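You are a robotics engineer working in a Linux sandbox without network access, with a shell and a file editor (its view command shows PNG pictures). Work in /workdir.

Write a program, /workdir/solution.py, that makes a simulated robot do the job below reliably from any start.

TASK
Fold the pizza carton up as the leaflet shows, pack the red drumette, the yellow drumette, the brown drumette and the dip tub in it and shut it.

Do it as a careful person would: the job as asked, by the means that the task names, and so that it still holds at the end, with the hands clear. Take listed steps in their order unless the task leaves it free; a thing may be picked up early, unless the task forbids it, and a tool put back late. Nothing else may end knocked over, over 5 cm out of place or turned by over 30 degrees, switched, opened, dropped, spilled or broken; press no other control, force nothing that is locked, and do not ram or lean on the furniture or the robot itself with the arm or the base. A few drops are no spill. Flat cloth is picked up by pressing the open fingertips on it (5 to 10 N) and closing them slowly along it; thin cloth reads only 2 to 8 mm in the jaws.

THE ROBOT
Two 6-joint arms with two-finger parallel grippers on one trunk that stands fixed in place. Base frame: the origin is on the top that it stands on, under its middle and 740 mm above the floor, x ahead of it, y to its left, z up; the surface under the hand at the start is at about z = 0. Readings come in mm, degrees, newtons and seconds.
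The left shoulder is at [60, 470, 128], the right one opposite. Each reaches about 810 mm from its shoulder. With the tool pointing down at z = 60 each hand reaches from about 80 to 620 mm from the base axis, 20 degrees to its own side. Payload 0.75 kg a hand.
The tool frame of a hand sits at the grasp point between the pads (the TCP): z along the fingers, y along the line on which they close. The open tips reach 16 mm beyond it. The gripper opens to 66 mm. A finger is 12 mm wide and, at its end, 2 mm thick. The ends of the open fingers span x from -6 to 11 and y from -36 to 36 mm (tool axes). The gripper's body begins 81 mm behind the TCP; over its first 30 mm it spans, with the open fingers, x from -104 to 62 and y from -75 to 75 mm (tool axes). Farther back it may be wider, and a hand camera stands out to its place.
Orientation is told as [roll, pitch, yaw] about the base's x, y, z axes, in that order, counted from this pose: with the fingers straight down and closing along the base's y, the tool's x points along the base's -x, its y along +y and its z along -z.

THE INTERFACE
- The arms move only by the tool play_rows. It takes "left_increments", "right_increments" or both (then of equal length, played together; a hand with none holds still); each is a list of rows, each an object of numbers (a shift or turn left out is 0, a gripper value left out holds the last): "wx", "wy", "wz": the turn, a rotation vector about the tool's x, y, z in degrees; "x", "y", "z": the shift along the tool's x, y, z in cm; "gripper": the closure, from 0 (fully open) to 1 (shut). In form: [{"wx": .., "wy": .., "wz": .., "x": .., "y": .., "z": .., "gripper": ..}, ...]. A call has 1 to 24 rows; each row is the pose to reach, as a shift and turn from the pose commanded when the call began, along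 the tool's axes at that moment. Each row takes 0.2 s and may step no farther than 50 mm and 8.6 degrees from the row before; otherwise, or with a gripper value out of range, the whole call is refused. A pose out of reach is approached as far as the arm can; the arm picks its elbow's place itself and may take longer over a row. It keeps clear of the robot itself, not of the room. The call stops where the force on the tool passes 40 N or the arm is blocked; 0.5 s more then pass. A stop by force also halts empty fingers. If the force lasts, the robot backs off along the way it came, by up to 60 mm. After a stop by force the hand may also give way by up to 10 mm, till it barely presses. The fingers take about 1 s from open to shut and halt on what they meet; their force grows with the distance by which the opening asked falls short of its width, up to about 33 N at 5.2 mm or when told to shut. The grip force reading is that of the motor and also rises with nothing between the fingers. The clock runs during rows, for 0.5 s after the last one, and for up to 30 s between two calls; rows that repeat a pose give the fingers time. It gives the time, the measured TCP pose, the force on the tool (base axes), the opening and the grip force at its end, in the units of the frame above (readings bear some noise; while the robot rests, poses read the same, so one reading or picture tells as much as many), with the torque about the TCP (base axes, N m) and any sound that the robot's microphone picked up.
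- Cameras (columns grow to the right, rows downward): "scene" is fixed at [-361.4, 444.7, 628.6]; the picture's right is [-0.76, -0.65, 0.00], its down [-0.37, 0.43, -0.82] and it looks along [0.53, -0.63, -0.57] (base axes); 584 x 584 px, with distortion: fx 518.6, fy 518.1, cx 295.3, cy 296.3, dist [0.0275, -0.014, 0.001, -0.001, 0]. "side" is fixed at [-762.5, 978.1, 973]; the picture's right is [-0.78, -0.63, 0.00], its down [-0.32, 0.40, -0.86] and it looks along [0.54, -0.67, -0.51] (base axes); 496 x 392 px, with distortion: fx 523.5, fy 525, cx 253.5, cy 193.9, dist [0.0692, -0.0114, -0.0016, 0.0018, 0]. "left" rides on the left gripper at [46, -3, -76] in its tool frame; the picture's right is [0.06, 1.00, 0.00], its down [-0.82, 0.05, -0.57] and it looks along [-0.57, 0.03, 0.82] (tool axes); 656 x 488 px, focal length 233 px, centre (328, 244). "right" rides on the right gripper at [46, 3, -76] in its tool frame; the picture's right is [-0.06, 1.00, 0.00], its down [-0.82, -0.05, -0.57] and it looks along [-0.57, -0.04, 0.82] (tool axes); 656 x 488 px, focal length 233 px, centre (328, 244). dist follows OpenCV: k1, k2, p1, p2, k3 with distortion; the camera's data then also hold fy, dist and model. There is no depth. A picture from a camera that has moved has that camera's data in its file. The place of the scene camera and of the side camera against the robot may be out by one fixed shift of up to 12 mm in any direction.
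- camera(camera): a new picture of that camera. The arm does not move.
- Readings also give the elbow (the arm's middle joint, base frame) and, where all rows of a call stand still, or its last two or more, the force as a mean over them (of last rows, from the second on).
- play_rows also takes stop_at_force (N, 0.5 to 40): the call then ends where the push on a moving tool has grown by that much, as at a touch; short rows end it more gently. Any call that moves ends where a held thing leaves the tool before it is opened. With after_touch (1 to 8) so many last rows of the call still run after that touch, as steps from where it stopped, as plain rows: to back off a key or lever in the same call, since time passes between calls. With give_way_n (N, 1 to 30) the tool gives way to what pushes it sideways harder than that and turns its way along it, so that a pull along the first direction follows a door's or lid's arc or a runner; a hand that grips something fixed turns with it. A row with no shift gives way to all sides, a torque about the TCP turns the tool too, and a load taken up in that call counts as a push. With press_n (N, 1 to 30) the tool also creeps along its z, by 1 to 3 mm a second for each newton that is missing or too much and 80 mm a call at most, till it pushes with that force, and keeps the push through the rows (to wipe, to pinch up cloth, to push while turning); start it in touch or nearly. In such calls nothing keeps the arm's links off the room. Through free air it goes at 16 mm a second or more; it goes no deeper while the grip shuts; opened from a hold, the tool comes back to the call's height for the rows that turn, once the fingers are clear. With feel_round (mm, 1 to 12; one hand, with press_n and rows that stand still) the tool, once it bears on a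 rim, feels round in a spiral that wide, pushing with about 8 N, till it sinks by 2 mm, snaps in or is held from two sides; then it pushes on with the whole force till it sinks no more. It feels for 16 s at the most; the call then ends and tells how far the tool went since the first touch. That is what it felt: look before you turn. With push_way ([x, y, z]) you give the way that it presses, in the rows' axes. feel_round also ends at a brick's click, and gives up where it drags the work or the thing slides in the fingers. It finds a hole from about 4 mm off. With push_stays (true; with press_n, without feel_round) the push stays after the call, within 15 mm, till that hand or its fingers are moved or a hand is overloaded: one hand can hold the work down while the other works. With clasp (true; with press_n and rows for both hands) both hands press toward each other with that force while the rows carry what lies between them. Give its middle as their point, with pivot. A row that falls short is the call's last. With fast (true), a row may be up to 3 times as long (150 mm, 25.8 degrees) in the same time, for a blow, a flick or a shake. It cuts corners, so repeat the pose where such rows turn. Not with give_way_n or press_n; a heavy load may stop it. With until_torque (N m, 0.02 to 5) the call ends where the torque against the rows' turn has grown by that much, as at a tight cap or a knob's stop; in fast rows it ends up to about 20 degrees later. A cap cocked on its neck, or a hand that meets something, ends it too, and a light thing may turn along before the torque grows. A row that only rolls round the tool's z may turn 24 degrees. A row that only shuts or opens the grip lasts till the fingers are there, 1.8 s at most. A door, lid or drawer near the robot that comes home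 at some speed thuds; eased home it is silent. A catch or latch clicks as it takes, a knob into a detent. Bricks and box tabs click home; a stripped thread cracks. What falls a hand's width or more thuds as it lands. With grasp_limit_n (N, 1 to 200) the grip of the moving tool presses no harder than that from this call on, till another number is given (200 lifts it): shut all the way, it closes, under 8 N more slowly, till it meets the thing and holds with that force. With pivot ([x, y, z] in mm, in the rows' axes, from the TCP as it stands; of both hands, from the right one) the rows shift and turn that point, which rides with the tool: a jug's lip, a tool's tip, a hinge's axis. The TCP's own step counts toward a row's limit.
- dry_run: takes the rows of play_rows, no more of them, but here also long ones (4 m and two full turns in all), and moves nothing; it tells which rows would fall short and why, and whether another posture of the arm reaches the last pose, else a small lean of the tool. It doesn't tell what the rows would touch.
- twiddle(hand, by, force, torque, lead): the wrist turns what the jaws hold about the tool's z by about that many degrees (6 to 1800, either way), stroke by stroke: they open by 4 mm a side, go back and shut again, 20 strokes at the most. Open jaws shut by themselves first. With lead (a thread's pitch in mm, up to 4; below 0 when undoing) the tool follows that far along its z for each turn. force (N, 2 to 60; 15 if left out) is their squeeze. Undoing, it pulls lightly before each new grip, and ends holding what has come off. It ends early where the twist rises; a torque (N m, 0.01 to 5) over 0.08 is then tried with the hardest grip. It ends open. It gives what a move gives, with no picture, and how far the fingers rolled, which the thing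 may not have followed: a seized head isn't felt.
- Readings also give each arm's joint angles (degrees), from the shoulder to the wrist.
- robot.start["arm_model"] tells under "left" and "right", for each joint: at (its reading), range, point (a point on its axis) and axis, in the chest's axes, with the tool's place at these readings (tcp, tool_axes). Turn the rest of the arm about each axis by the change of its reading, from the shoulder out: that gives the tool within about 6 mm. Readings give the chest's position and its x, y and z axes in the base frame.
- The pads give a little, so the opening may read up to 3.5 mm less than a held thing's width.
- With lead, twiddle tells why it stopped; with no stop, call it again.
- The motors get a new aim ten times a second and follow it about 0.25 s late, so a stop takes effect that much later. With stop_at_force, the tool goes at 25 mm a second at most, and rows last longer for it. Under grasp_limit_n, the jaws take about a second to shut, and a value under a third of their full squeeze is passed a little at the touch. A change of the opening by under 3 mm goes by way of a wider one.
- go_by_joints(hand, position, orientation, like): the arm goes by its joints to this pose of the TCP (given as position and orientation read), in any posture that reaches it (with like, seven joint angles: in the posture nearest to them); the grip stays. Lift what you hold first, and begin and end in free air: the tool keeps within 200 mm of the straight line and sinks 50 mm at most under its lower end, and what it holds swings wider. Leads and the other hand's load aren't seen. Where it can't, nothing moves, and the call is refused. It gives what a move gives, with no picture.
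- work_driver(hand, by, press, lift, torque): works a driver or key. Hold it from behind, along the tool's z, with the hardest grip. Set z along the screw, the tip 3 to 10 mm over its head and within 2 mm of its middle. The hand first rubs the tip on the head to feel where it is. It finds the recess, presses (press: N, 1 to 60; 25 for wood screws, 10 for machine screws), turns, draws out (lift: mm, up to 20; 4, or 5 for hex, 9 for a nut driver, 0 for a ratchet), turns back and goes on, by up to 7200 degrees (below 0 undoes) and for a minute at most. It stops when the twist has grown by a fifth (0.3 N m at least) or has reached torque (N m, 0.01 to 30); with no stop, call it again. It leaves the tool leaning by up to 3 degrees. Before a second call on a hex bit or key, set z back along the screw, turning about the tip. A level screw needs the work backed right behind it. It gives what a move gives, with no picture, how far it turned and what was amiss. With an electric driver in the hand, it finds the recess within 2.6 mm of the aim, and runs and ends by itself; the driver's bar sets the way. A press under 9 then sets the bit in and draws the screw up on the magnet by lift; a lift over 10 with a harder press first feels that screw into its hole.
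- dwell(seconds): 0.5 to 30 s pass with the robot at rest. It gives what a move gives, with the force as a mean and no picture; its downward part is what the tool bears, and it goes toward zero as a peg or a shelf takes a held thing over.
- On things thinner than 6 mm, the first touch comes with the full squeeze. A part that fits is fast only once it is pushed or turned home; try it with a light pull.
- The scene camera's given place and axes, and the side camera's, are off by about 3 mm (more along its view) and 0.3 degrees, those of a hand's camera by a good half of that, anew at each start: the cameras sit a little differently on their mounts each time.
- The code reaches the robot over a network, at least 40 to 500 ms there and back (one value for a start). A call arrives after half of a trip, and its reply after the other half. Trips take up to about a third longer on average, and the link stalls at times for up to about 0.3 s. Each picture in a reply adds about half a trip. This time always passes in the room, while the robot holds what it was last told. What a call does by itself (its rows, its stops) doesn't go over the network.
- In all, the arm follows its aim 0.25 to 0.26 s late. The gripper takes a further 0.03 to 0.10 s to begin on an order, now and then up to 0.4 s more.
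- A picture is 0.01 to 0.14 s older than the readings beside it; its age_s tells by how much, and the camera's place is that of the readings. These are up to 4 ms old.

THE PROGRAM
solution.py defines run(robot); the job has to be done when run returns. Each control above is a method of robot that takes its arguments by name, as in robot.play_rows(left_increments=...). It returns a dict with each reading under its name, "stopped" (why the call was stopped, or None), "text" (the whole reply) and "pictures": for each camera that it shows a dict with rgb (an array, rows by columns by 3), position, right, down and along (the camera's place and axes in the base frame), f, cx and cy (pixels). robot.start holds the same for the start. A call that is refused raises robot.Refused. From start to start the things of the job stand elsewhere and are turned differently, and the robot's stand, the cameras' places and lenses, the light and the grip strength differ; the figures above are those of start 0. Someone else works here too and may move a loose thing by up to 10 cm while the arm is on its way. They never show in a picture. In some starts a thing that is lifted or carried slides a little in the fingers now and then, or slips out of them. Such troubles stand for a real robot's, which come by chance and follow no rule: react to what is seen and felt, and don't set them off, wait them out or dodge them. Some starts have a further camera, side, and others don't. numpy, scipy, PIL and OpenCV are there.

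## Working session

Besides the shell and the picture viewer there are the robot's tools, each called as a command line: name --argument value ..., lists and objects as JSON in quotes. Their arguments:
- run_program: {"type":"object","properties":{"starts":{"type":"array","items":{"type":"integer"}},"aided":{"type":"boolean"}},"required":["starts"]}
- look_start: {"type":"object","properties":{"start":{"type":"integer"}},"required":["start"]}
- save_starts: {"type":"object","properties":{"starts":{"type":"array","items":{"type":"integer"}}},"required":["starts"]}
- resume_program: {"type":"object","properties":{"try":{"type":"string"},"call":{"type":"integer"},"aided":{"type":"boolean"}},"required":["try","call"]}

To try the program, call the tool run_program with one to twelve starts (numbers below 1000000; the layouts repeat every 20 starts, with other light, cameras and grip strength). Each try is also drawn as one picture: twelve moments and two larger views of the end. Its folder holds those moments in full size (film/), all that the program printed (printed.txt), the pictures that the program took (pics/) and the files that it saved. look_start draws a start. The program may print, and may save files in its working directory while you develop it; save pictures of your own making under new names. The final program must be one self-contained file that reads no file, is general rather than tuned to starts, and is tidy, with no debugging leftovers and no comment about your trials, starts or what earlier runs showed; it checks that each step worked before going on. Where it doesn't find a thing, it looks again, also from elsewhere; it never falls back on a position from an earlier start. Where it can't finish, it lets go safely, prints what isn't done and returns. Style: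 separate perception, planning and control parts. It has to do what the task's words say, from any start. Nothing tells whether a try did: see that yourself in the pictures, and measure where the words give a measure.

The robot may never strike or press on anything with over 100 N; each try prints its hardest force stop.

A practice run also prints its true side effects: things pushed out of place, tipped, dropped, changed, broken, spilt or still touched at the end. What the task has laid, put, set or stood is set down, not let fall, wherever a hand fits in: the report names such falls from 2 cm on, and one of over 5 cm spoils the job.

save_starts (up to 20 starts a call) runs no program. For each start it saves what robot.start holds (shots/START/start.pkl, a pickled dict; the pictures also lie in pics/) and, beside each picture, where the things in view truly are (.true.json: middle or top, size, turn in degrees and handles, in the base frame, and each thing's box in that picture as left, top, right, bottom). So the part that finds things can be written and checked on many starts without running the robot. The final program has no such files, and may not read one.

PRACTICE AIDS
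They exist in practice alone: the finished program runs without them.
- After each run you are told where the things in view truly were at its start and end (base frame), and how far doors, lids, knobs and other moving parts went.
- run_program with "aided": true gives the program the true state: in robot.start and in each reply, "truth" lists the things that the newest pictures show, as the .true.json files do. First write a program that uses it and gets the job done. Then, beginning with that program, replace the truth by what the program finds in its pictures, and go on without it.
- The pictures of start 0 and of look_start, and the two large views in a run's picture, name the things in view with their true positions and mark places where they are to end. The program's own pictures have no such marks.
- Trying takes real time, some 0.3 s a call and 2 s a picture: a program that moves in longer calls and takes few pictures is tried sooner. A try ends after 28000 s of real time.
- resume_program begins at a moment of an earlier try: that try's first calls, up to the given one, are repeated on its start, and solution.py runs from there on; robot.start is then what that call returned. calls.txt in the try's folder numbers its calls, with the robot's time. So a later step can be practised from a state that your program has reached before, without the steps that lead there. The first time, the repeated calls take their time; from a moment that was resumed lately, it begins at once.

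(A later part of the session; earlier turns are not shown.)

```bash
cd /workdir && cat p/n_skills.py
```

```text
# ======================================================================================
# Control: getting about, and moving the carton
# ======================================================================================

PARKING = {"left": pose((210, 330, 270), pointing(-40)), "right": pose((230, -620, 330), pointing(-40))}


class Worker:
    """The two arms and the eyes in their room."""

    def __init__(self, arms, eyes, planner):
        self.arms, self.eyes, self.planner, self.room, self.estimate = arms, eyes, planner, planner.room, arms.estimate
        self.parked = dict.fromkeys(HANDS, False)

    @property
    def angles(self):
        return self.estimate.angles()

    def move(self, hand, steps, **options):
        self.arms.move({hand: steps}, **options)

    def placed(self, steps):
        """Steps in the carton's frame, as steps in the room."""
        return [step._replace(pose=self.estimate.carton @ step.pose) for step in steps]

    def card(self):
        return apply(self.estimate.carton, carton_points(self.angles))

    def reach(self, hand, tool, opening=None, carrying=False):
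        """Takes a hand through free air to a pose."""
        other, card = OTHER[hand], self.card()
        middles, radii = arm_balls(other, self.arms.goal(other), self.arms.arm[other].q)
        balls = np.vstack([middles, card]), np.r_[radii + 10, np.full(len(card), 4.0)]
        goal = self.estimate.joints(hand, tool)
        if joint_margin(goal) < 1:
            raise Trouble(f"the {hand} hand can't reach")
        route = self.room.route(hand, self.arms.arm[hand].q, goal, balls)
        self.parked[hand] = False
        self.arms.follow(hand, route, opening, carrying)

    def park(self, hand):
        if not self.parked[hand]:
            self.reach(hand, PARKING[hand])
            self.parked[hand] = True

    def go_to_see(self, hand, points, yaws=range(-90, 91, 30)):
        """Brings a hand's camera to where it sees these points. Tells if it got there."""
        with contextlib.suppress(Trouble):
            tool = viewpoint(self.room, hand, self.estimate.mount[hand], points, self.card(), yaws)
            self.park(OTHER[hand])
            self.reach(hand, tool, FULL_OPENING)
            return True
        return False

    def within_reach(self, hand, tool):
        """The pose, drawn towards the shoulder as far as the arm needs it."""
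        home = SHOULDER[hand] - apply(tool, -HAND_LENGTH * Z)
        poses = (shifted(tool, back * home / norm(home)) for back in (0, 6, 12, 24, 48, -12, -24))
        return next((tool for tool in poses if joint_margin(self.estimate.joints(hand, tool)) > 2), self.arms.goal(hand))

    def rise(self, hand, height=70.0):
        self.move(hand, [Step(push=0), Step(self.within_reach(hand, shifted(self.arms.goal(hand), height * Z)))])

    def free_hands(self):
        for hand in HANDS:
            if apply(self.arms.goal(hand), FINGERTIP)[2] < 70:
                wider = min(FULL_OPENING, max(self.arms.reading(hand, "opening") + 12, 26))
                back = self.within_reach(hand, self.arms.goal(hand) @ pose(-25 * Z))
                self.move(hand, [Step(opening=wider, push=0), Step(), Step(back, speed=8)])
                self.rise(hand, 55)

    def rest_on(self, hand, down, force, spread=12, level=CARD):
        """Puts the fingertips down and presses."""
        self.arms.arm[hand].bearing = 0
        self.arms.land(hand, [Step(shifted(down, 40 * Z), spread), Step(shifted(down, 9 * Z)), Step(down, speed=3)], level)
        self.move(hand, [Step(down, push=0.6 * force)])
        self.arms.bear(hand, force)

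    def approach(self, option, opening):
        """Goes to an option's first pose and has a close look. Tells the option's poses as they are then."""
        self.reach(option.hand, option.tools(self.estimate.carton)[0], opening)
        self.eyes.check(option.hand)
        return option.tools(self.estimate.carton)

    def take_hold(self, hold):
        """Grips a standing wall."""
        above, down, *_ = self.approach(hold, 34)
        self.move(hold.hand, [Step(above), Step(down, speed=12), Step(opening=0), Step()], grasp_limit_n=200)

    def let_go(self, hand):
        back = self.within_reach(hand, self.arms.goal(hand) @ pose(-52 * Z))
        self.move(hand, [Step(opening=26, push=0), Step(back, speed=15)])

    def slide(self, places, hold):
        """Moves the carton over the table, through these places."""
        hand = hold.hand
        self.park(OTHER[hand])
        if hold.how == "rest":
            self.rest_on(hand, self.approach(hold, 12)[1], 15)
        else:
            self.take_hold(hold)
        amiss = self.estimate.place - places[0]
        amiss[2] = wrap(amiss[2])
        places = places + amiss * Z * (hold.how == "rest")
        amiss[2] *= hold.how != "rest"
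        tools = hold.tools(flat_pose(places + np.linspace(amiss, 0, len(places))))[1:, 1]
        if hold.how == "rest":
            self.arms.drag(hand, tools, 16)
            self.rise(hand)
        else:
            self.move(hand, [Step(tool, speed=14, spin=4) for tool in tools] + [Step()])
            self.let_go(hand)
        self.eyes.expect(places[-1], 6, 5 if hold.how == "rest" else 3)
        self.eyes.check(hand)

    def prepare(self, need_at, outlook):
        """Brings the carton to where a step can be done, and tells how."""
        for moves in range(10):
            ahead = outlook if moves < 5 else outlook // HOPELESS * HOPELESS
            need = need_at(self.angles)
            plan = self.planner.plan(need, self.estimate.place, self.angles, ahead)
            if plan and len(plan.way) > 1:
                leg = self.planner.leg(plan.way, carton_points(self.angles), slide_holds(self.angles, self.eyes.contents()))
                if leg:
                    self.slide(*leg)
                    continue
                plan = self.planner.plan_here(need, self.estimate.place)
            if plan is None:
                raise Trouble("there is no room for it")
            self.park(OTHER[plan.option.hand] if plan.helper is None else plan.option.hand)
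            return plan
        raise Trouble("the carton doesn't come to where it is needed")


# ======================================================================================
# Control: folding
# ======================================================================================


class Folder(Worker):
    """Folds the carton's panels."""

    creased = frozenset()  # a panel that was felt to bend; the cameras can hardly tell a slight bend from none
    presses = 0  # how often the wall top was pressed down

    def _meet_flat_edge(self, hand, pinch, width, opening):
        """Sets one fingertip on the card and the other against its edge, just off the table."""
        arms, arm, roll = self.arms, self.arms.arm[hand], -2.9

        def outer_height():
            return apply(arms.tool(hand), FINGERTIP - pinch.flip * arms.reading(hand, "opening") / 2 * Y)[2]

        arm.bearing = -pinch.flip
        arms.land(hand, [Step(pinch.outer(-5, arm.opening, width + 8, 12)), Step(pinch.outer(-5, opening, width + 8, 7), opening),
                         Step(pinch.outer(-5, opening, width + 8), speed=3)], 0.0)
        self.move(hand, [Step(pinch.outer(-5, opening, width - 5), push=6, speed=3)])
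        table, arm.bearing = outer_height(), pinch.flip
        for _ in range(4):
            self.move(hand, [Step(pinch.inner(roll, opening, width - opening - 5), push=max(arm.push, 18), spin=1), Step()])
            arms.bear(hand, 26)
            hover = outer_height() - table
            if 0.12 < hover < 0.7:
                break
            roll += 0.7 if hover <= 0.12 else -np.degrees((hover - 0.35) / opening)
        return roll, width - opening - 5

    def _meet_raised_edge(self, hand, pinch, width, angle, force):
        """Sets one fingertip into the crease, with the panel's edge next to the other finger."""
        arm, roll, x = self.arms.arm[hand], -1.5, -4.0
        opening = min(arm.opening - 3.5, width * (cos(angle) - 0.13 * sin(angle)) - x + 5)
        arm.bearing = pinch.flip
        self.arms.land(hand, [Step(pinch.inner(roll, arm.opening, x - 2, 14)), Step(pinch.inner(roll, opening, x, 9), opening),
                              Step(pinch.inner(roll, opening, x), speed=3)], CARD)
        self.move(hand, [Step(pinch.inner(roll, opening, x), push=0.55 * force)])
        self.arms.bear(hand, force)
        return roll, x

    def _roll_up(self, hand, pinch, roll, x, top, force):
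        """Squeezes the panel's edge and rolls about the inner fingertip, then lets the panel go. Tells for what share
        of the roll the edge stayed on the finger."""
        arms = self.arms
        self.move(hand, [Step(pinch.inner(roll, arms.arm[hand].opening - 3, x), 0), Step()], grasp_limit_n=13)
        opening, rolls = arms.reading(hand, "opening"), np.linspace(roll, top, int(np.ceil(top / 12)) + 1)[1:]
        share = 0.0
        for roll in rolls if opening > 12 else []:
            x -= 8 / len(rolls)
            self.move(hand, [Step(pinch.inner(roll, opening, x), push=arms.push_for(hand, force), spin=4)])
            before, opening = opening, arms.reading(hand, "opening")
            if opening < before - 10:
                break
            share = roll / top
        self.move(hand, [Step(push=0.4 * arms.arm[hand].push), Step(pinch.inner(roll, opening + 4, x, 6), opening + 4, 0),
                         Step(pinch.inner(roll, 66, x, 14), 66, speed=6),
                         Step(pinch.inner(0, 66, x + 10, 75))])
        return share

    def _fold_over(self, hand, pinch, x, top):
        """Shuts the fingers on a panel that stands half up and folds it over, so that it springs back less."""
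        start = self.arms.arm[hand].opening
        shut = [Step(pinch.inner(-3, opening, x * opening / start, CARD + max(0, 18 - opening) * 0.8), opening - 3,
                     self.arms.arm[hand].push * (opening > 16)) for opening in np.linspace(start, 4, int(start / 5))[1:]]
        self.move(hand, shut + [Step(opening=0), Step()], grasp_limit_n=200)
        arc = [Step(astride(pinch.frame, pinch.flip, angle, 14)) for angle in np.linspace(90, top, 10)]
        self.move(hand, arc + [Step()])
        self.move(hand, arc[::-1] + [Step(opening=26), Step(astride(pinch.frame, pinch.flip, 88, 85))])

    def _press_over(self, hand, pinch):
        """One fingertip pins the lid; the other lays a standing wing flat and lets it come back."""
        def step(x, z, pin=(-40, CARD), **how):
            outer, inner = np.array([x, 0, z]), np.array([pin[0], 0, pin[1]])
            return Step(pinch.frame @ between_tips(outer, inner, -pinch.flip, -Z), min(66, norm(outer - inner)), **how)

        self.arms.arm[hand].bearing = pinch.flip
        ready = step(26, 7, speed=3)
        self.arms.land(hand, [ready._replace(pose=shifted(ready.pose, 9 * Z), speed=20), ready], CARD)
        self.arms.bear(hand, 22)
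        for tip in ((20, 20), (8, 27), (-5, 29), (-15, 26), (-22, 20), (-26, 13)):
            self.move(hand, [step(*tip, push=self.arms.push_for(hand, 26), spin=4)], grasp_limit_n=200)
        self.move(hand, [step(-26, 9, (-46, 5)), step(-25, 6, (-52, 7)), Step(), Step()])
        self.move(hand, [step(-26, 13, (-52, 12), push=0), step(-14, 30, (-52, 25)), step(8, 38, (-52, 35)), step(8, 90, (-52, 90))])

    def raise_panel(self, name, plan):
        """One stroke that leaves a panel higher than it was: the first ones lift its edge, the last folds it over."""
        hand, (flip, along), width = plan.option.hand, plan.option.how, PANEL_WIDTH[name]
        self.approach(plan.option, 66 if self.angles[name] > 60 else min(66, width + 18))
        pinch = Pinch(self.estimate.carton @ crease_frame(name, self.angles, along), flip)
        angle, share = max(self.angles[name], 9.0 * (name in self.creased)), 1.0
        if angle > 60:
            self._press_over(hand, pinch)
            folded, drift = 165, 2
        elif angle < 4:
            share = self._roll_up(hand, pinch, *self._meet_flat_edge(hand, pinch, width, width + 6), 23, 26)
            folded, drift = 29 * share, 20 * share
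        elif angle < 32 or name == "flap":
            force = 24 if angle < 15 else 18
            share = self._roll_up(hand, pinch, *self._meet_raised_edge(hand, pinch, width, angle, force), 45, force)
            folded, drift = max((angle + 51) * share, (angle / 0.62 + 12) * (share > 0 or angle > 15)), 12 * share
        else:
            self._fold_over(hand, pinch, self._meet_raised_edge(hand, pinch, width, angle, 14)[1], 143)
            folded, drift = 135, 3
        self.creased = {name} if share > 0.9 else set()
        self.eyes.expect(self.estimate.place - drift * pinch.frame[:3, 0], 8, 2, {name: springs_back_to(folded)})
        self.eyes.check(hand)

    def _hold(self, hold, upright=False, force=7):
        """Grips a wall and holds it down. Tells what angle the wall will go back to."""
        self.take_hold(hold)
        rest = self.angles[hold.how]
        self.move(hold.hand, [Step(hold.tools(self.estimate.carton)[-1], push=force, speed=5, spin=3)])
        self.eyes.expect(self.estimate.place, 2, 1, {hold.how: 88 if upright else min(rest + 8, 90)} if rest < 84 else {})
        return {hold.how: rest} if rest < 84 else {}

    def fold_ear(self, name, plan):
        """One hand holds the carton while the other sweeps the ear round, well past square."""
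        hand = plan.option.hand
        let_go = self._hold(plan.helper)
        self.approach(plan.option, 0)
        tools = leaning_home(hand, ear_arc(name, self.angles), *plan.option.how).tools(self.estimate.carton)
        self.move(hand, [Step(tool, speed=14) for tool in tools])
        self.let_go(OTHER[hand])
        self.eyes.expect(self.estimate.place, 3, 2, {name: 88 if "back" in name else 72, **let_go})
        self.eyes.check(hand)

    def lift_front(self, _, plan):
        """One hand holds the carton and tips it for a moment, so that the other gets a finger under the front."""
        hand, holder = plan.option.hand, plan.helper.hand
        let_go = self._hold(plan.helper, upright=True)
        self.approach(plan.option, 60)
        above, ready, under, *arc = self.estimate.carton @ front_lift(*plan.option.how)
        held = self.arms.goal(holder)
        leaning = plan.helper.tools(self.estimate.carton)[1]  # with the side upright, the front wall would jam under its ear
        self.arms.move({hand: [Step(above), Step(ready, speed=10)], holder: [Step(shifted(held, 28 * Z), push=0, speed=8)]})
        self.move(hand, [Step(under, speed=7), Step()])
        self.move(holder, [Step(shifted(held, 14 * Z), speed=8), Step(opening=12), Step(leaning, speed=8, spin=4),
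                           Step(opening=0), Step(push=12)])
        self.move(hand, [Step(tool, speed=10) for tool in arc])
        self.rise(hand, 50)
        self.let_go(holder)
        self.eyes.expect(self.estimate.place, 6, 3, {"front wall": 46, "wall top": 30, **let_go})
        self.eyes.check(hand)

    def _seat_tabs(self, hand):
        """Squeezes the double wall. As the squeeze eases, the fingers slide down it and drag the tabs into their slots."""
        self.move(hand, [Step(opening=0), Step(), Step()], grasp_limit_n=200)
        self.arms.arm[hand].bearing = 0
        for squeeze in (24, 18, 14, 12, 10, 8, 6, 4):
            if self.arms.clicks < 2:
                self.move(hand, [Step(push=self.arms.push_for(hand, 22)), Step(), Step()], grasp_limit_n=squeeze)
        self.move(hand, [Step(opening=20), Step(push=0)])
        self.let_go(hand)

    def _roll_over(self, hand, how):
        steps = self.placed(front_roll(self.angles, *how))
        self.arms.arm[hand].bearing = how[0]
        self.move(hand, steps[:5] + [step._replace(push=4) for step in steps[5:7]] + [Step()])
        self.move(hand, [steps[7], Step()])
        self.move(hand, steps[8:14] + [step._replace(speed=4) for step in steps[14:]])
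        self.move(hand, [Step(self.estimate.carton @ front_grip(*how, 12), 8, speed=3)], grasp_limit_n=200)
        self._seat_tabs(hand)

    def roll_front(self, _, plan):
        """One hand holds a side upright while the other rolls the inner wall over the ears."""
        hand, how = plan.option.hand, plan.option.how
        let_go = self._hold(plan.helper, upright=True, force=14)
        self.approach(plan.option, 63)
        before = {panel: self.angles[panel] for panel in LOCKED} | let_go
        self._roll_over(hand, how)
        self.let_go(OTHER[hand])
        rolled = {**dict.fromkeys(LOCKED, 90), "wall top": 80, "inner wall": 99}
        sprung = {**before, "wall top": 40, "inner wall": 58}
        self.eyes.locked = self.arms.clicks > 0
        self.eyes.expect(self.estimate.place, 4, 2, rolled, [] if self.eyes.locked else [sprung, before])
        self.eyes.check(hand)

    def press_front(self, _, plan):
        """Presses on the wall top till the tabs click home."""
        hand = plan.option.hand
        above, down, over, around = self.approach(plan.option, 0)
        if self.presses:
            self.reach(hand, over, 40)
            self.move(hand, [Step(around, speed=10)])
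            self._seat_tabs(hand)
            above, down, *_ = self.approach(plan.option, 0)
        self.arms.arm[hand].bearing = 0
        self.move(hand, [Step(above), Step(shifted(down, 7 * Z)), Step(down, push=8, speed=3), Step()])
        self.arms.bear(hand, 29)
        self.rise(hand, 45)
        self.presses, self.eyes.locked = self.presses + 1, self.arms.clicks > 0
        self.eyes.expect(self.estimate.place, 2, 1)
        self.eyes.check(hand)

    def raise_back(self, _, plan):
        """One hand pins the bottom while the other swings the back wall up, and the lid a little farther."""
        hand = plan.option.hand
        self.rest_on(OTHER[hand], self.approach(plan.helper, 12)[1], 11)
        self.approach(plan.option, 56)
        self.move(hand, [Step(tool, speed=16) for tool in self.estimate.carton @ back_lift(self.angles, *plan.option.how)])
        self.rise(hand, 50)
        self.let_go(OTHER[hand])
        self.eyes.expect(self.estimate.place, 6, 3, {"back wall": 30})
        self.eyes.check(hand)


# ======================================================================================
# Control: carrying things, and shutting the lid
# ======================================================================================


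class Packer(Folder):
    """Moves the loose things and shuts the carton."""

    held = None  # (name, hand, the tool's pose where it was picked up)

    def pick(self, name, hand, spun, grip):
        """Comes down in stages and looks again at each, as the thing may be moved meanwhile."""
        def tool(height=0.0):
            return shifted(self.eyes.things[name] @ pose(rot=turn(Z, spun)) @ grip, height * Z)

        def is_steady():
            before = tool()
            self.eyes.spot(hand, name)
            if self.room.ease(hand, np.array([[tool(CARRY_HEIGHT), tool()]]), (name, "dish"))[0] < 0.1:
                raise Trouble(f"the {name} needs another grip")
            return norm((tool() - before)[:3, 3]) < 14 and norm(rotvec(before[:3, :3].T @ tool()[:3, :3])) < 20

        for _ in range(3):
            self.reach(hand, tool(CARRY_HEIGHT), 66 if name == TUB else 54)
            if is_steady():
                self.move(hand, [Step(tool(38), speed=12), Step()])
                if is_steady():
                    break
                self.rise(hand, 35)
        else:
            raise Trouble(f"the {name} doesn't stay put")
        self.move(hand, [Step(tool(30), speed=9), Step(tool(), speed=9)], stop_at_force=20)
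        self.move(hand, [Step(opening=0), Step(), Step()], grasp_limit_n=24)
        if self.arms.reading(hand, "opening") < 20:
            raise Trouble(f"the {name} isn't in the fingers")
        self.held = name, hand, tool()
        self.room.set(name)
        self.move(hand, [Step(tool(CARRY_HEIGHT), speed=14)], carrying=True)

    def put(self, name, hand, tool):
        wider = min(FULL_OPENING, self.arms.reading(hand, "opening") + 8)
        self.move(hand, [Step(shifted(tool, CARRY_HEIGHT * Z), speed=12), Step(shifted(tool, 10 * Z), speed=12),
                         Step(shifted(tool, -Z), speed=4), Step()], carrying=True)
        self.eyes.things[name], self.held = tool @ inv(self.held[2]) @ self.eyes.things[name], None
        self.move(hand, [Step(opening=wider), Step(), Step(shifted(tool, CARRY_HEIGHT * Z), speed=12)])
        self.eyes.spot(hand, name)

    def put_back(self):
        """What a hand still holds goes back to where it came from."""
        if self.held and self.arms.reading(self.held[1], "opening") > 20:
            name, hand, tool = self.held
            self.reach(hand, shifted(tool, CARRY_HEIGHT * Z), carrying=True)
            self.put(name, hand, tool)
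        self.held = None

    def pack(self, name, plan):
        hand = plan.option.hand
        self.pick(name, hand, *plan.option.how)
        self.reach(hand, plan.option.tools(self.estimate.carton)[0], carrying=True)
        self.eyes.check(hand)
        self.put(name, hand, plan.option.tools(self.estimate.carton)[1])

    def put_tub_aside(self, swept):
        found = tub_move(self.room, self.eyes.things[TUB], self.card(), swept)
        if found:
            (hand, spun, grip), tool = found
            self.park(OTHER[hand])
            self.pick(TUB, hand, spun, grip)
            self.reach(hand, shifted(tool, CARRY_HEIGHT * Z), carrying=True)
            self.put(TUB, hand, tool)

    def drag_dish(self, goal):
        """Slides the dish to a point, with the fingertips on its floor."""
        def dish():
            return self.eyes.things["dish"]

        _, hand, tips = dish_drags(self.room, dish(), (goal - dish()[:3, 3])[None])[0]
        if hand is None:
            raise Trouble("no hand can move the dish")
        self.park(OTHER[hand])
        self.reach(hand, shifted(dish() @ tips, 75 * Z), 40)
        self.eyes.spot(hand, "dish")
        self.rest_on(hand, dish() @ tips, 15, 40, DISH_FLOOR)
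        way = goal - dish()[:3, 3]
        self.arms.drag(hand, pose(np.linspace(0, way, int(norm(way) / 12) + 2)) @ dish() @ tips, 16)
        self.rise(hand)
        self.eyes.things.update({name: shifted(self.eyes.things[name], way) for name in ("dish", *DRUMETTES)})
        self.eyes.spot(hand, "dish", *DRUMETTES)

    def _swing_lid(self, rear, front, swing, rest, take):
        """The front hand holds the carton down while the rear hand swings the lid over, and then takes it from there."""
        self.arms.land(front, self.placed(rest), 51.0)
        self.arms.bear(front, 16)
        self.reach(rear, self.placed(swing)[0].pose, 0)
        self.move(rear, self.placed(swing)[1:])
        self.move(front, [Step(push=0)] + self.placed(take)[:3])
        self.eyes.expect(self.estimate.place, 3, 1, {"back wall": 88, "lid": 60, "flap": self.angles["flap"] + 12})
        self.eyes.check(front)
        self.move(front, self.placed(take)[3:])

    def _tuck_flap(self, rear, front, poke, sink):
        """The flap's spring pushes the hands apart, so the front hand aims farther by as much as they give."""
        def farther(steps, way):
            return [step._replace(pose=shifted(step.pose, way * inward)) for step in self.placed(steps)]

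        def pushed_in(hand):
            return apply(self.arms.tool(hand) - self.arms.goal(hand), FINGERTIP) @ inward

        inward, give = self.estimate.carton[:3, 1], 2.0
        for steps in (poke, poke[-1:], poke[-1:]):
            self.move(front, farther(steps, give) + [Step()])
            give = np.clip(pushed_in(rear) - pushed_in(front) + 3, 3, 30)
        self.move(front, farther(poke[-1:] + sink, give))

    def shut(self, _, plan):
        """The rear hand swings the lid over and backs the carton while the front hand tucks the flap in."""
        rear, front = plan.option.hand, plan.helper.hand
        swing, back = lid_swing(self.angles, *plan.option.how)
        rest, take, poke, sink, press = flap_tuck(self.angles, *plan.helper.how)
        self.arms.arm[front].bearing = -plan.helper.how[1]
        if is_ajar(self.angles):
            self.approach(plan.helper, 10)
            self.reach(rear, self.placed(back)[2].pose, 0)
        else:
            self.approach(plan.helper, 3)
            self._swing_lid(rear, front, swing, rest, take)
            self.move(rear, self.placed(back)[:3])
        self.move(rear, self.placed(back)[3:])
        self._tuck_flap(rear, front, poke, sink)
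        self.move(front, self.placed(press) + [Step(push=6), Step()])
        self.rise(front)
        self.move(rear, self.placed(back)[-2:-4:-1])
        home, *amiss = (dict(zip(("back wall", "lid", "flap"), shape)) for shape in ((88, 92, 88), (85, 79, 88), (84, 62, 40), (55, 50, 45)))
        self.eyes.expect(self.estimate.place, 4, 2, home, amiss)
        self.eyes.check(front)
```

```bash
cd /workdir && cat p/f_moves.py
```

```text
# ======================================================================================
# Planning: the hands' moves for each stage, in the carton's frame
# ======================================================================================

BERTHS = {"red drumette": (-47, -23, 90), "yellow drumette": (0, -23, -90), "brown drumette": (47, -23, 90), TUB: (24, 47, 90)}
CARRY_HEIGHT = 72.0
BACK_SWING = 104.0


class Step(NamedTuple):
    """A pose, an opening and a downward push to go to; what is None stays as it is."""
    pose: np.ndarray = None
    opening: float = None
    push: float = None
    speed: float = 25.0  # mm a row
    spin: float = 6.0  # degrees a row


def crease_frame(name, angles, along=0.0):
    """On a panel's crease, at the underside of its parent: x across the crease, z to the inside."""
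    return panel_frames(angles)[PANELS[name]["parent"]] @ PANELS[name]["crease"] @ pose(along * Y)


def astride(frame, flip, angle, depth, sway=0.0):
    """Fingers on both sides of a panel at this angle, their tips so far from its crease."""
    panel = frame @ pose(CARD / 2 * Z, turn(-Y, angle - 90))
    return panel @ with_tip_at(depth * Z, turn(X, sway) @ pointing(90 * flip))


def between_tips(tip, other, flip, way):
    """Tool pose with the two fingertips at these points, pointing as nearly as it can this way."""
    y = flip * (tip - other) / norm(tip - other)
    x = np.cross(y, way) / norm(np.cross(y, way))
    return with_tip_at((tip + other) / 2, np.c_[x, y, np.cross(x, y)])


class Pinch(NamedTuple):
    """A hand across a crease: one fingertip on the card inside it, one at the panel's edge."""
    frame: np.ndarray
    flip: int

    def inner(self, roll, opening, x, z=CARD):
        return self.frame @ with_tip_at([x, 0, z], turn(-Y, roll) @ pointing(90 * self.flip), self.flip * opening / 2)

    def outer(self, roll, opening, x, z=0.0):
        return self.inner(roll, -opening, x, z)


def clear_of_carton(options, *shapes):
    """The options with which the gripper's body stays off the carton, as it is folded in these shapes."""
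    radii, card = GRIPPER_BALLS[FINGER_BALLS:, 3], cKDTree(carton_points(*shapes))
    return [option for option in options if (card.query(option.gripper[:, FINGER_BALLS:])[0] - radii).min() > 3]


def rests(angles, spots, leans):
    """Ways to rest the fingertips on flat card, at any of these spots."""
    return clear_of_carton([fixed_to_carton(hand, [with_tip_at((*spot, z), pointing(yaw, *lean)) for z in (CARD + 75, CARD)], "rest", lean[0])
                            for hand in HANDS for spot in spots for yaw in (0, 90, 180, 270) for lean in leans(yaw)], angles)


def holds(angles, upright=False, later=None):
    """The ways to grip the standing walls."""
    walls = dict.fromkeys(handles(angles), 0.0)
    if angles["inner wall"] > 80:
        walls["front wall"] = 3.3  # it is folded double
    found = []
    for (name, inward), flip, along, sway in itertools.product(walls.items(), (1, -1), (0, -45, 45), (0, -20, 20, -40, 40)):
        if abs(along - 0.7 * sway) <= 60:  # else the fingers would lean into a corner
            frame = crease_frame(name, angles, along) @ pose(-inward * X)
            tools = [astride(frame, flip, angle, depth, sway) for angle in [min(angles[name] + 8, 90)] + [91] * upright for depth in (76, 24)]
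            found += [fixed_to_carton(hand, tools, name, abs(sway) + abs(along) / 3) for hand in HANDS]
    return clear_of_carton(found, angles, later or angles)


def slide_holds(angles, contents):
    """The ways to move the open carton: by a wall, or else, without turning it, with the fingertips on what lies flat."""
    spots = [(0, 0), (-40, -40), (40, -40), (-40, 50), (40, 50)]
    spots += [spot for wall, spot in (("back wall", (0, 190)), ("front wall", (-45, -130)), ("front wall", (45, -130))) if angles[wall] < 4]
    found = holds(angles) + [rest._replace(cost=rest.cost + 150)
                             for rest in rests(angles, spots, lambda yaw: [(0, 0), (25, yaw), (25, yaw + 180)])]
    return [hold for hold in found if angles["back wall"] + angles["lid"] < 115
            and norm(contents[:, :2] - apply(hold.tools(pose())[1], FINGERTIP)[:2], axis=1).min(initial=99) > 14]


def viewpoint(room, hand, mount, points, card, yaws):
    """The tool pose from which a hand's camera has the best view of these points."""
    middle = points.mean(0) * [1, 1, 0]
    heading = atan2(*(SHOULDER[hand] - middle)[1::-1])
    back, aside, height, yaw, lean = np.array(list(itertools.product(range(-60, 361, 60), (-70, 0, 70), (110, 170, 230), yaws, (0, 20, 35)))).T
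    rot = pointing(heading + 180 + yaw, lean, heading)
    tools = pose(middle + np.c_[back, aside, height] @ turn(Z, heading).T - rot @ FINGERTIP, rot)
    gaps = (cKDTree(card).query(apply(tools, GRIPPER_BALLS[:, :3]))[0] - GRIPPER_BALLS[:, 3]).min(1)
    seen = apply(inv(tools @ mount), points)
    x, y, z = np.moveaxis(seen, -1, 0)
    in_view = (np.abs(x) < 1.3 * z) & (-z < y) & (y < 0.1 * z)
    for share in np.arange(0.1, 0.8, 0.1):
        in_view &= room.gap(points + share * ((tools @ mount)[:, None, :3, 3] - points)) > 0
    worth = (in_view * (200 / np.maximum(norm(seen, axis=-1), 200)) ** 2).mean(1) * (1 - np.abs(yaw - np.mean(yaws)) / 500)
    worth *= (room.ease(hand, tools[:, None]) > 0.7) & (gaps > 30) & (norm(tools[:, :2, 3] - SHOULDER[hand][:2], axis=1) > 215)
    if worth.max() < 0.02:
        raise Trouble(f"the {hand} hand has no view of it")
    return tools[worth.argmax()]


def held_need(angles, options, later=None, upright=False, **more):
    """One hand works while the other holds a wall."""
    later = {**angles, **(later or {})}
    return Need(carton_points(angles, later), options, holds(angles, upright, later), **more)


def pinch_need(name, angles):
    """Room to raise a panel; the blank drifts inward on the way."""
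    width, drift = PANEL_WIDTH[name], 10 + max(0.0, 40 - angles[name]) / 2
    alongs = {"side": (20, -20, 50, -50), "wing": (0, -25, 25), "flap": (0, -45, 45)}[name.split()[-1]]
    options = []
    for hand, flip, along in itertools.product(HANDS, (1, -1), alongs):
        frame = crease_frame(name, angles, along)
        pinch = Pinch(frame, flip)
        tools = [pinch.outer(-5, 66, width + 8, 70), pinch.outer(-5, 66, width + 8), pinch.inner(45, 45, -15)]
        if name != "flap":
            tools.append(astride(frame, flip, 142, 14))
        if "wing" in name:
            tools.append(pinch.inner(45, 22, -40))
        options.append(fixed_to_carton(hand, tools, (flip, along), abs(along) / 3))
    points = carton_points(*({**angles, name: angle} for angle in (angles[name], 45, 90, 135)))
    return Need(np.vstack([points, points - drift * crease_frame(name, angles)[:3, 0]]), clear_of_carton(options, angles))


def ear_arc(name, angles):
    """Fingertip points that sweep an ear in. They follow the ear with its side a little short of upright."""
    side = name.split()[0] + " side"
    crease = PANELS[name]["crease"]
    touched = (crease[:3, 3] + 43 * crease[:3, 0]) * [132 / 116, 1, 0]

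    def tip(angle, off):
        return apply(panel_frames({side: max(77, angles[side]), name: angle})[name], touched - off * Z) - 20 * Z

    first, top = max(0.0, angles[name] - 5), 178 if "back" in name else 150
    arc = [tip(first, 30 - first / 10)] + [tip(angle, 8) for angle in np.linspace(first, top, 11)]
    back = [tip(top - 30, 8), tip(top - 60, 8), tip(top - 85, 14)]
    return np.array([arc[0] + 55 * Z, *arc, *back, back[-1] + 55 * Z])


def ear_need(name, angles):
    tips = ear_arc(name, angles)[[0, 1, 5, 8, 12, 16]]
    return held_need(angles, [leaning_home(hand, tips, yaw, lean, (yaw, lean))
                              for hand in HANDS for yaw in (-90, -45, 0, 45, 90) for lean in (0, 20)])


def front_point(wall, bend, far, off):
    """The point so far along the inner wall and so far off its outer face. The wall top's crease gives first."""
    top = min(bend - min(bend / 2, 12), 88)
    return apply(panel_frames({"front wall": wall, "wall top": top, "inner wall": bend - top})["inner wall"], [0, -141.2 - far, -off])


def front_lift(flip, along, steepest):
    """Tool poses with which one finger gets under the front's edge, swings the front wall up and creases the wall top."""
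    def under(wall, bend=0.0, off=0.0):
        slope = np.clip(0.8 * wall + 0.25 * bend + 12, 52, steepest)
        _, y, z = front_point(wall, bend, 34, off + 12 * max(0.0, sin(slope - 6 - wall - bend)))
        return pinch.outer(slope - 90, 60, -86.5 - y, max(4.0, z))

    pinch = Pinch(crease_frame("front wall", {}, along), flip)
    ready = pinch.outer(-38, 60, 116, 4)
    return np.array([shifted(ready, 50 * Z), ready, *(under(wall, min(wall / 2, 14)) for wall in range(0, 91, 10)),
                     *(under(93, bend) for bend in (35, 55, 72, 86)), under(88, 60), under(65, 42), under(46, 36, 22)])


def lift_need(angles):
    options = [fixed_to_carton(hand, front_lift(*how)[[0, 1, 2, 6, 11, 15, 18]], how, abs(how[1]) / 3)
               for hand in HANDS for how in itertools.product((1, -1), (0, -42, 42), (58, 90))]
    return held_need(angles, options, {"front wall": 45}, upright=True)


def front_roll(angles, flip, sign):
    """Steps with which one finger rolls the inner wall over. The other first pushes the nearer side upright, so that
    its ear sinks under the wall top, and then goes round to back the front wall."""
    def step(wall, bend, far, off, lean, other=None):
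        tip = front_point(wall, bend, far, off) + 62 * sign * X
        other = tip + [57 * sign, 3, -27] if other is None else np.array(other) * [sign, 1, 1]
        return Step(between_tips(tip, other, flip, turn(X, lean) @ -Z), norm(tip - other), speed=7)

    wall, bend = angles["front wall"], angles["wall top"] + angles["inner wall"]
    far = np.interp(bend, (50, 90), (30, -6))  # an inner wall that is far over already is met at its crease
    touch = step(wall, bend, far, 6, np.clip(70 - 0.6 * (wall + bend), 14, 38))
    return [touch._replace(pose=shifted(touch.pose, [0, -30, 50]), speed=25),
            touch._replace(pose=shifted(touch.pose, [0, -24, 0]), speed=15), touch,
            step(65, bend + 10, far, 3, 14), step(78, max(56, bend), far / 2 + 17, 2, 6), step(89, max(72, bend), 33, 1, 0),
            step(89, max(80, bend), 33, 1, 0, (115, -50, 24)),
            step(89, max(80, bend), 33, 1, 0, (92, -56, 31)), step(90, max(90, bend), 34, 0, 0, (92, -56, 31)),
            step(90, 104, 35, 0, 0, (92, -56, 31)), step(90, 120, 35, 2, 0, (94, -60, 30)), step(90, 122, 35, 2, 0, (103, -82, 30)),
            step(90, 123, 35, 1, 0, (95, -100, 30)), step(90, 125, 35, 1, 0, (77, -99, 30)), step(90, 135, 37, 1, 0, (63, -93, 26)),
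            step(90, 144, 39, 1, 0, (62, -91, 20)), step(90, 152, 41, 1, 0, (62, -91, 16)), step(90, 160, 41, 1, 0, (62, -92, 15))]


def front_grip(flip, sign, depth):
    return astride(crease_frame("front wall", {}, 62 * sign) @ pose(-1.5 * X), flip, 100 if depth < 20 else 90, depth)


def roll_need(angles):
    def tools(flip, sign):
        steps = front_roll(angles, flip, sign)
        return [steps[i].pose for i in (0, 1, 4, 6, 7, 10, 12, 17)] + [front_grip(flip, sign, depth) for depth in (11, 70)]

    options = [fixed_to_carton(hand, tools(flip, sign), (flip, sign)) for hand in HANDS for flip in (1, -1) for sign in (1, -1)]
    return held_need(angles, options, upright=True, fits=lambda option, hold: hold.how == SIDES[option.how[1] > 0])


def press_need(angles):
    """The hand presses on the wall top, and may have to squeeze the wall once more."""
    def tools(x, yaw, sway, flip):
        return ([with_tip_at((x, -83, z), turn(Y, sway) @ pointing(yaw)) for z in (90, 51)]
                + [astride(crease_frame("front wall", {}, x) @ pose(-3.3 * X), flip, 90, depth, sway) for depth in (76, 14)])

    return Need(carton_points(angles), [fixed_to_carton(hand, tools(*how), cost=abs(how[0]) + abs(how[2])) for hand in HANDS
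                                        for how in itertools.product((0, -30, 30), (90, -90), (0, -20, 20), (1, -1))])


def back_lift(angles, flip, along):
    """Tool poses with which one finger gets under the flap and swings the lid up by it."""
    pinch, flap = Pinch(crease_frame("back wall", {}, along), flip), angles["flap"]

    def under(swing, off=0.0):
        slope, lid = np.clip(0.5 * swing + 50, 52, 100), max(min(swing / 4, 10), swing - 91)
        shape = {"back wall": swing - lid, "lid": lid, "flap": flap + min(swing, 6)}
        off += 18 * max(0.0, sin(slope - 6 - swing - flap))
        _, y, z = apply(panel_frames(shape)["flap"], [0, 316, -off])
        return pinch.outer(slope - 90, 56, y - 86.5, max(4.0, z))

    ready, rest = shifted(under(0), 24 * Y), springs_back_to(90) + springs_back_to(BACK_SWING - 90)
    return np.array([shifted(ready, 50 * Z), ready, *map(under, np.linspace(0, BACK_SWING, 15)),
                     *map(under, np.linspace(BACK_SWING, rest, 7)[1:]), under(rest - 4, 25)])


def back_need(angles):
    options = [fixed_to_carton(hand, back_lift(angles, flip, along)[[0, 1, 2, 6, 10, 13, 16]], (flip, along), abs(along) / 3)
               for hand in HANDS for flip in (1, -1) for along in (0, -50, 50)]
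    shapes = [{**angles, "back wall": wall, "lid": lid} for wall, lid in ((0, 0), (25, 0), (55, 0), (90, BACK_SWING - 90))]
    pins = rests(shapes[-1], [(0, 10), (-40, 10), (40, 10)], lambda yaw: [(20, -90), (25, -45), (25, -135), (30, -10), (30, -170)])
    return Need(carton_points(*shapes), options, pins)


def grips(name, upright):
    """(tool pose in the thing's frame, cost): across the thick end of a drumette, or across the tub's rim. A tub that
    lies on its side is gripped aslant, so that the hand can stand it up."""
    def grip(rot):
        return with_tip_at(30 * Z + 16 * rot[:, 2] if name == TUB else (-17, 0, 6), rot)

    return [(grip(turn(Y, sway) @ pointing(yaw)), abs(sway)) for yaw in (0, 180)
            for sway in ((0, -18, 18, -32, 32) if upright else (-26, -38, -50, -60))]


def picks(room, name, thing, card=np.empty((0, 3))):
    """The ways to pick a thing up, clear of these points of the carton: (hand, turn about the thing, grip, cost)."""
    found, upright = [], thing[2, 2] > 0.9
    for hand, spun, (grip, cost) in itertools.product(HANDS, range(0, 360, 30) if name == TUB and upright else [0], grips(name, upright)):
        tool = thing @ pose(rot=turn(Z, spun)) @ grip
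        ease = room.ease(hand, np.array([[shifted(tool, CARRY_HEIGHT * Z), tool]]), (name, "dish"))[0]
        gap = (cdist(card, apply(tool, GRIPPER_BALLS[:, :3])) - GRIPPER_BALLS[:, 3]).min(initial=99)
        found.append((hand, spun, grip, cost + Need.price(min(ease, gap / AT_EASE["gap"]))))
    return sorted((pick for pick in found if pick[3] < np.inf), key=lambda pick: pick[3])


def berth(name, contents):
    """A thing's own place in the carton; if something has fallen there, the nearest one that is free."""
    places = np.array([BERTHS[name], *itertools.product(range(-48, 49, 8), range(-40, 49, 8), (0, 90))], float)
    outlines = apply(flat_pose(places), np.vstack([part for part, _ in SHAPES[name]]))[..., :2]
    gaps = cKDTree(contents[:, :2]).query(outlines)[0].min(1)
    costs = norm(places[:, :2] - places[0, :2], axis=1) - 60 * np.minimum(gaps, 8)
    return places[0 if gaps[0] > 3 else np.where(np.abs(outlines - [0, 4]).max((1, 2)) < 75, costs, np.inf).argmin()]


def pack_need(name, ways_to_pick, contents, angles):
    x, y, yaw = berth(name, contents)
    best = {}
    for (hand, spun, grip, cost), about in itertools.product(ways_to_pick[::-1], (0, 180)):
        tool = pose((x, y, CARD), turn(Z, yaw + about)) @ grip
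        best[hand, about, grip.tobytes()] = fixed_to_carton(hand, [shifted(tool, CARRY_HEIGHT * Z), tool], (spun, grip), cost + about / 10)
    points = carton_points(angles)
    elbow_room = points[np.abs(points[:, 1]) < 90] * [1.2, 1.2, 1]
    return Need(np.vstack([points, elbow_room]), clear_of_carton(best.values(), angles))


def tub_move(room, tub, card, swept):
    """(way to pick it, tool pose where it is put): takes the tub far from where the carton will pass. The table may
    end just beyond the right arm's foot."""
    spots = np.array(list(itertools.product(range(0, 551, 25), range(-450, 601, 25), [0])), float)
    free = np.minimum(cKDTree(swept).query(spots[:, :2])[0], 1.5 * room.gap(spots + 20 * Z, (TUB,)))
    costs = 0.05 * norm(spots - tub[:3, 3], axis=1) - np.minimum(free, 130)
    spots, costs = spots[free > 50], costs[free > 50]
    found, seen = (np.inf,), set()
    for hand, spun, grip, cost in picks(room, TUB, tub, card):
        if (hand, grip.tobytes()) not in seen and len(spots):
            seen.add((hand, grip.tobytes()))
            for about in range(0, 360, 30):
                tools = pose(spots, turn(Z, about)) @ grip
                ease = room.ease(hand, np.stack([pose(CARRY_HEIGHT * Z) @ tools, tools], 1), (TUB,))
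                prices = costs + (cost + Need.price(ease)) / 4
                if prices.min() < found[0]:
                    found = prices.min(), (hand, spun, grip), tools[prices.argmin()]
    return found[1:]


def dish_drags(room, dish, shifts):
    """For each shift of the dish: (cost, hand, fingertips' pose in its frame), with the tips between the drumettes."""
    found = [(np.inf, None, None)] * len(shifts)
    for hand, y, yaw, lean in itertools.product(HANDS, (-31, 31), (90, -90), (0, -20, 20)):
        above, down = (with_tip_at((0, y, DISH_FLOOR + z), pointing(yaw, lean)) for z in (75, 0))
        tools = pose(shifts[:, None] * np.array([0, 0, 0.5, 1, 1])[:, None]) @ dish @ np.array([above, down, down, down, above])
        costs = abs(lean) + Need.price(room.ease(hand, tools, ("dish", TUB)))
        found = [min(old, (cost, hand, down), key=lambda drag: drag[0]) for old, cost in zip(found, costs)]
    return found


def dish_points():
    return np.array(list(itertools.product(np.linspace(-62, 62, 6), np.linspace(-100, 100, 9), [12])))


def dish_shift(room, dish, card, swept):
    """The shift that takes the dish, in a straight line, far from where the carton will pass."""
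    shifts = np.array(list(itertools.product(range(-200, 401, 25), range(-100, 501, 25), [0])), float)
    passed = apply(dish, dish_points()) + shifts[:, None, None] * np.linspace(0.1, 1, 10)[:, None, None]
    gaps = np.minimum(room.gap(passed, ("dish", TUB)), cKDTree(card[:, :2]).query(passed[..., :2])[0]).min((1, 2))
    able = (gaps > 12) & (passed[:, -1, :, 0].min(1) > TABLE_EDGE + 20)
    free = cKDTree(swept).query(passed[able, -1, :, :2])[0].min(1)
    costs = 0.12 * norm(shifts[able], axis=1) - np.minimum(free, 70) + [drag[0] / 4 for drag in dish_drags(room, dish, shifts[able])]
    return shifts[able][costs.argmin()] if np.isfinite(costs).any() else None


def is_ajar(angles):
    return angles["back wall"] + angles["lid"] > 152


def flap_point(wall, lid, flap, x, off):
    """A point off the flap's outer face, two thirds of the way to its edge."""
    return apply(panel_frames({"back wall": wall, "lid": lid, "flap": flap})["flap"], [x, 322, -off])


def lid_swing(angles, x, yaw, lean, towards):
    """Steps with which the rear hand swings the lid over by its flap, and later stands behind the back wall."""
    def step(tip, share=1.0, speed=16):
        return Step(with_tip_at(tip, pointing(yaw, lean * share, towards)), speed=speed)

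    wall, lid, flap = (angles[name] for name in ("back wall", "lid", "flap"))
    shapes = [*np.linspace((wall, lid), (90, min(lid + 14, 48)), 6), *np.linspace((90, min(lid + 14, 48)), (90, 62), 5)[1:]]
    ready = flap_point(wall, lid, flap, -1.3 * x, 28)
    swing = [step(ready + 50 * Z, 0), step(ready, 0)]
    swing += [step(flap_point(*shape, flap + 6, -1.3 * x, 4), share) for shape, share in zip(shapes, np.linspace(0, 1, 10))]
    back = [step((-1.3 * x, -55, 155)), step((0, 70, 110)), step((x, 108, 75)), step((x, 106, 30), speed=12), step((x, 93, 30), speed=4)]
    return swing, back


def flap_tuck(angles, x, flip, sway):
    """Steps with which the front hand rests on the front wall, takes the lid over, pokes the flap in behind the
    inner wall, and presses the lid down with its other finger."""
    def step(tip, lean, opening, speed):
        rot = turn(Y, sway) @ turn(X, lean) @ pointing(90 - 90 * flip)
        return Step(with_tip_at(tip, rot, -flip * opening / 2), opening, speed=speed)

    flap = angles["flap"]
    rest = [step((x, -85, z), 40, 3, speed) for z, speed in ((95, 25), (59, 12), (51, 3))]
    take = [step((x, -122, 72), 38, 10, 14), step((x, -130, 125), 34, 25, 14), step(flap_point(90, 62, flap, x, 22), 30, 46, 14),
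            step(flap_point(90, 64, flap + 9, x, 1), 30, 46, 5)]
    poke = [step(flap_point(90, lid, angle, x, 1), 30, 46, 4) for lid, angle in ((65, 72), (67, 86), (69, 100), (72, 110))]
    sink = [step((x, -72, 66), 30, 46, 4), step((x, -73, 57), 30, 46, 4), step((x, -74, 56), 22, 40, 4)]
    press = [step((x, -84, 57), 12, 40, 4), step((x, -86, 59), -4, 40, 4)]
    return rest, take, [step((x, -100, 68), 30, 46, 12), sink[0]] if is_ajar(angles) else poke, sink, press


def shut_need(angles):
    options, helpers, ajar = [], [], is_ajar(angles)
    for x in (-40, 40):
        for yaw, leaning in itertools.product((0, 90, 180, 270), ((18, 90), (25, 90 + x), (25, 90 + 2 * x))):
            swing, back = lid_swing(angles, x, yaw, *leaning)
            steps = ([back[2]] if ajar else [swing[i] for i in (0, 1, 7, -1, -1)]) + [back[-1], back[-1]]
            options += [fixed_to_carton(hand, [step.pose for step in steps], (x, yaw, *leaning), leaning[0]) for hand in HANDS]
        for flip, sway in itertools.product((1, -1), (0, -22, 22)):
            rest, take, poke, _, press = flap_tuck(angles, x, flip, sway)
            steps = ([take[0]] if ajar else [rest[0], rest[2], rest[2], rest[2], take[2]]) + [poke[-1], press[-1]]
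            helpers += [fixed_to_carton(hand, [step.pose for step in steps], (x, flip, sway), abs(sway)) for hand in HANDS]
    shapes = [angles] + [{**angles, "back wall": wall, "lid": lid} for wall, lid in ((60, 10), (90, 15), (90, 60)) if not ajar]
    return Need(carton_points(*shapes), options, helpers, lambda option, helper: option.how[0] == helper.how[0], in_step=True)


def leaflet_stages(ways_to_pick, contents):
    """The job's stages in the leaflet's order; within a group the order is free."""
    def panels(names, need, angle):
        return [Stage(name, functools.partial(need, name), {name: angle}) for name in names]

    def packing(name):
        return [Stage(name, lambda angles: pack_need(name, ways_to_pick(name), contents(), angles), {})]

    return [panels(SIDES, pinch_need, 70), panels(FRONT_EARS, ear_need, 72),
            [Stage("front wall", lift_need, {"front wall": 46, "wall top": 33})],
            [Stage("inner wall", roll_need, dict.fromkeys(LOCKED, 90))], [Stage("tabs", press_need, {})],
            panels(("right back ear", "left back ear"), ear_need, 88),
            panels(("right wing", "left wing"), pinch_need, 96) + panels(["flap"], pinch_need, 45),
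            [Stage("back wall", back_need, {"back wall": 30})], *map(packing, BERTHS),
            [Stage("lid", shut_need, {"back wall": 88, "lid": 90, "flap": 88})]]
```

```bash
cd /workdir && cat tr.py; python3 tr.py 097_start75 0 99 X | tail -40; cat runs/097_start75/log.txt | tail -20; ls runs/097_start75
```

```text
# tr.py run lo hi keys [b]
import sys,pickle,glob,numpy as np
def f0(v): return '['+' '.join(str(int(round(x))) for x in v)+']'
def trace(run):
    f=open(sorted(glob.glob(f'/workdir/runs/{run}*/trace.pkl'))[-1],'rb')
    while True:
        try: yield pickle.load(f)
        except Exception: return
def line(t,keys,both=False):
    o=f"{t['n']} {t['who'][0][:6]} "
    for h,d in t['H'].items():
        if d['moved']: o+=f"{h[0].upper()}{f0(d['tip'])} e{f0(d['tip']-d['goal'])} F{f0(d['F'])} o{d['o']:.0f}"+(f" p{d['p']:.0f} " if d['p'] else ' ')
        elif both: o+=f"{h[0]}F{f0(d['F'])} "
    if t['place'] is not None:
        d=t['place']-t['est']; d[2]=(d[2]+180)%360-180; a=np.radians(t['est'][2]); d[:2]=d[0]*np.cos(a)+d[1]*np.sin(a),d[1]*np.cos(a)-d[0]*np.sin(a)
        o+='C'+f0(d)+(f" t{t['tilt']:.0f}" if t['tilt'] and t['tilt']>1 else '')+' '
    return o+' '.join(f"{k}{t['angles'][k]:.0f}" for k in keys if k in t['angles'])+(' STOP' if t['stopped'] else '')
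if __name__=='__main__':
    for t in trace(sys.argv[1]):
        if int(sys.argv[2])<=t['n']<=int(sys.argv[3]) and t['who'][0]!='follow': print(line(t,sys.argv[4].split(','),len(sys.argv)>5))
23 pick R[-222 -128 59] e[1 -1 -1] F[-1 -1 1] o66 C[0 1 0] 
25 pick R[-221 -131 36] e[2 -4 14] F[4 6 18] o66 C[0 1 0] 
26 pick R[-221 -132 37] e[2 -5 15] F[4 8 20] o0 C[0 1 0] 
lea[5 1 1] dip red[3 5 0] yel bro[5 1 8] dis [2.6 8.2 -0.1 -0.3]; 22 dip; 24 dip; END the dip tub isn't in the fingers; done [] 26 50s cpu 11; calls.txt
film
film.png
log.txt
pics
printed.txt
rec_0005.pkl
rec_0007.pkl
rec_0009.pkl
rec_0013.pkl
rec_0015.pkl
rec_0017.pkl
rec_0022.pkl
rec_0024.pkl
solution.py
state_13.txt
state_15.txt
state_17.txt
state_5.txt
state_7.txt
state_9.txt
trace.pkl
```

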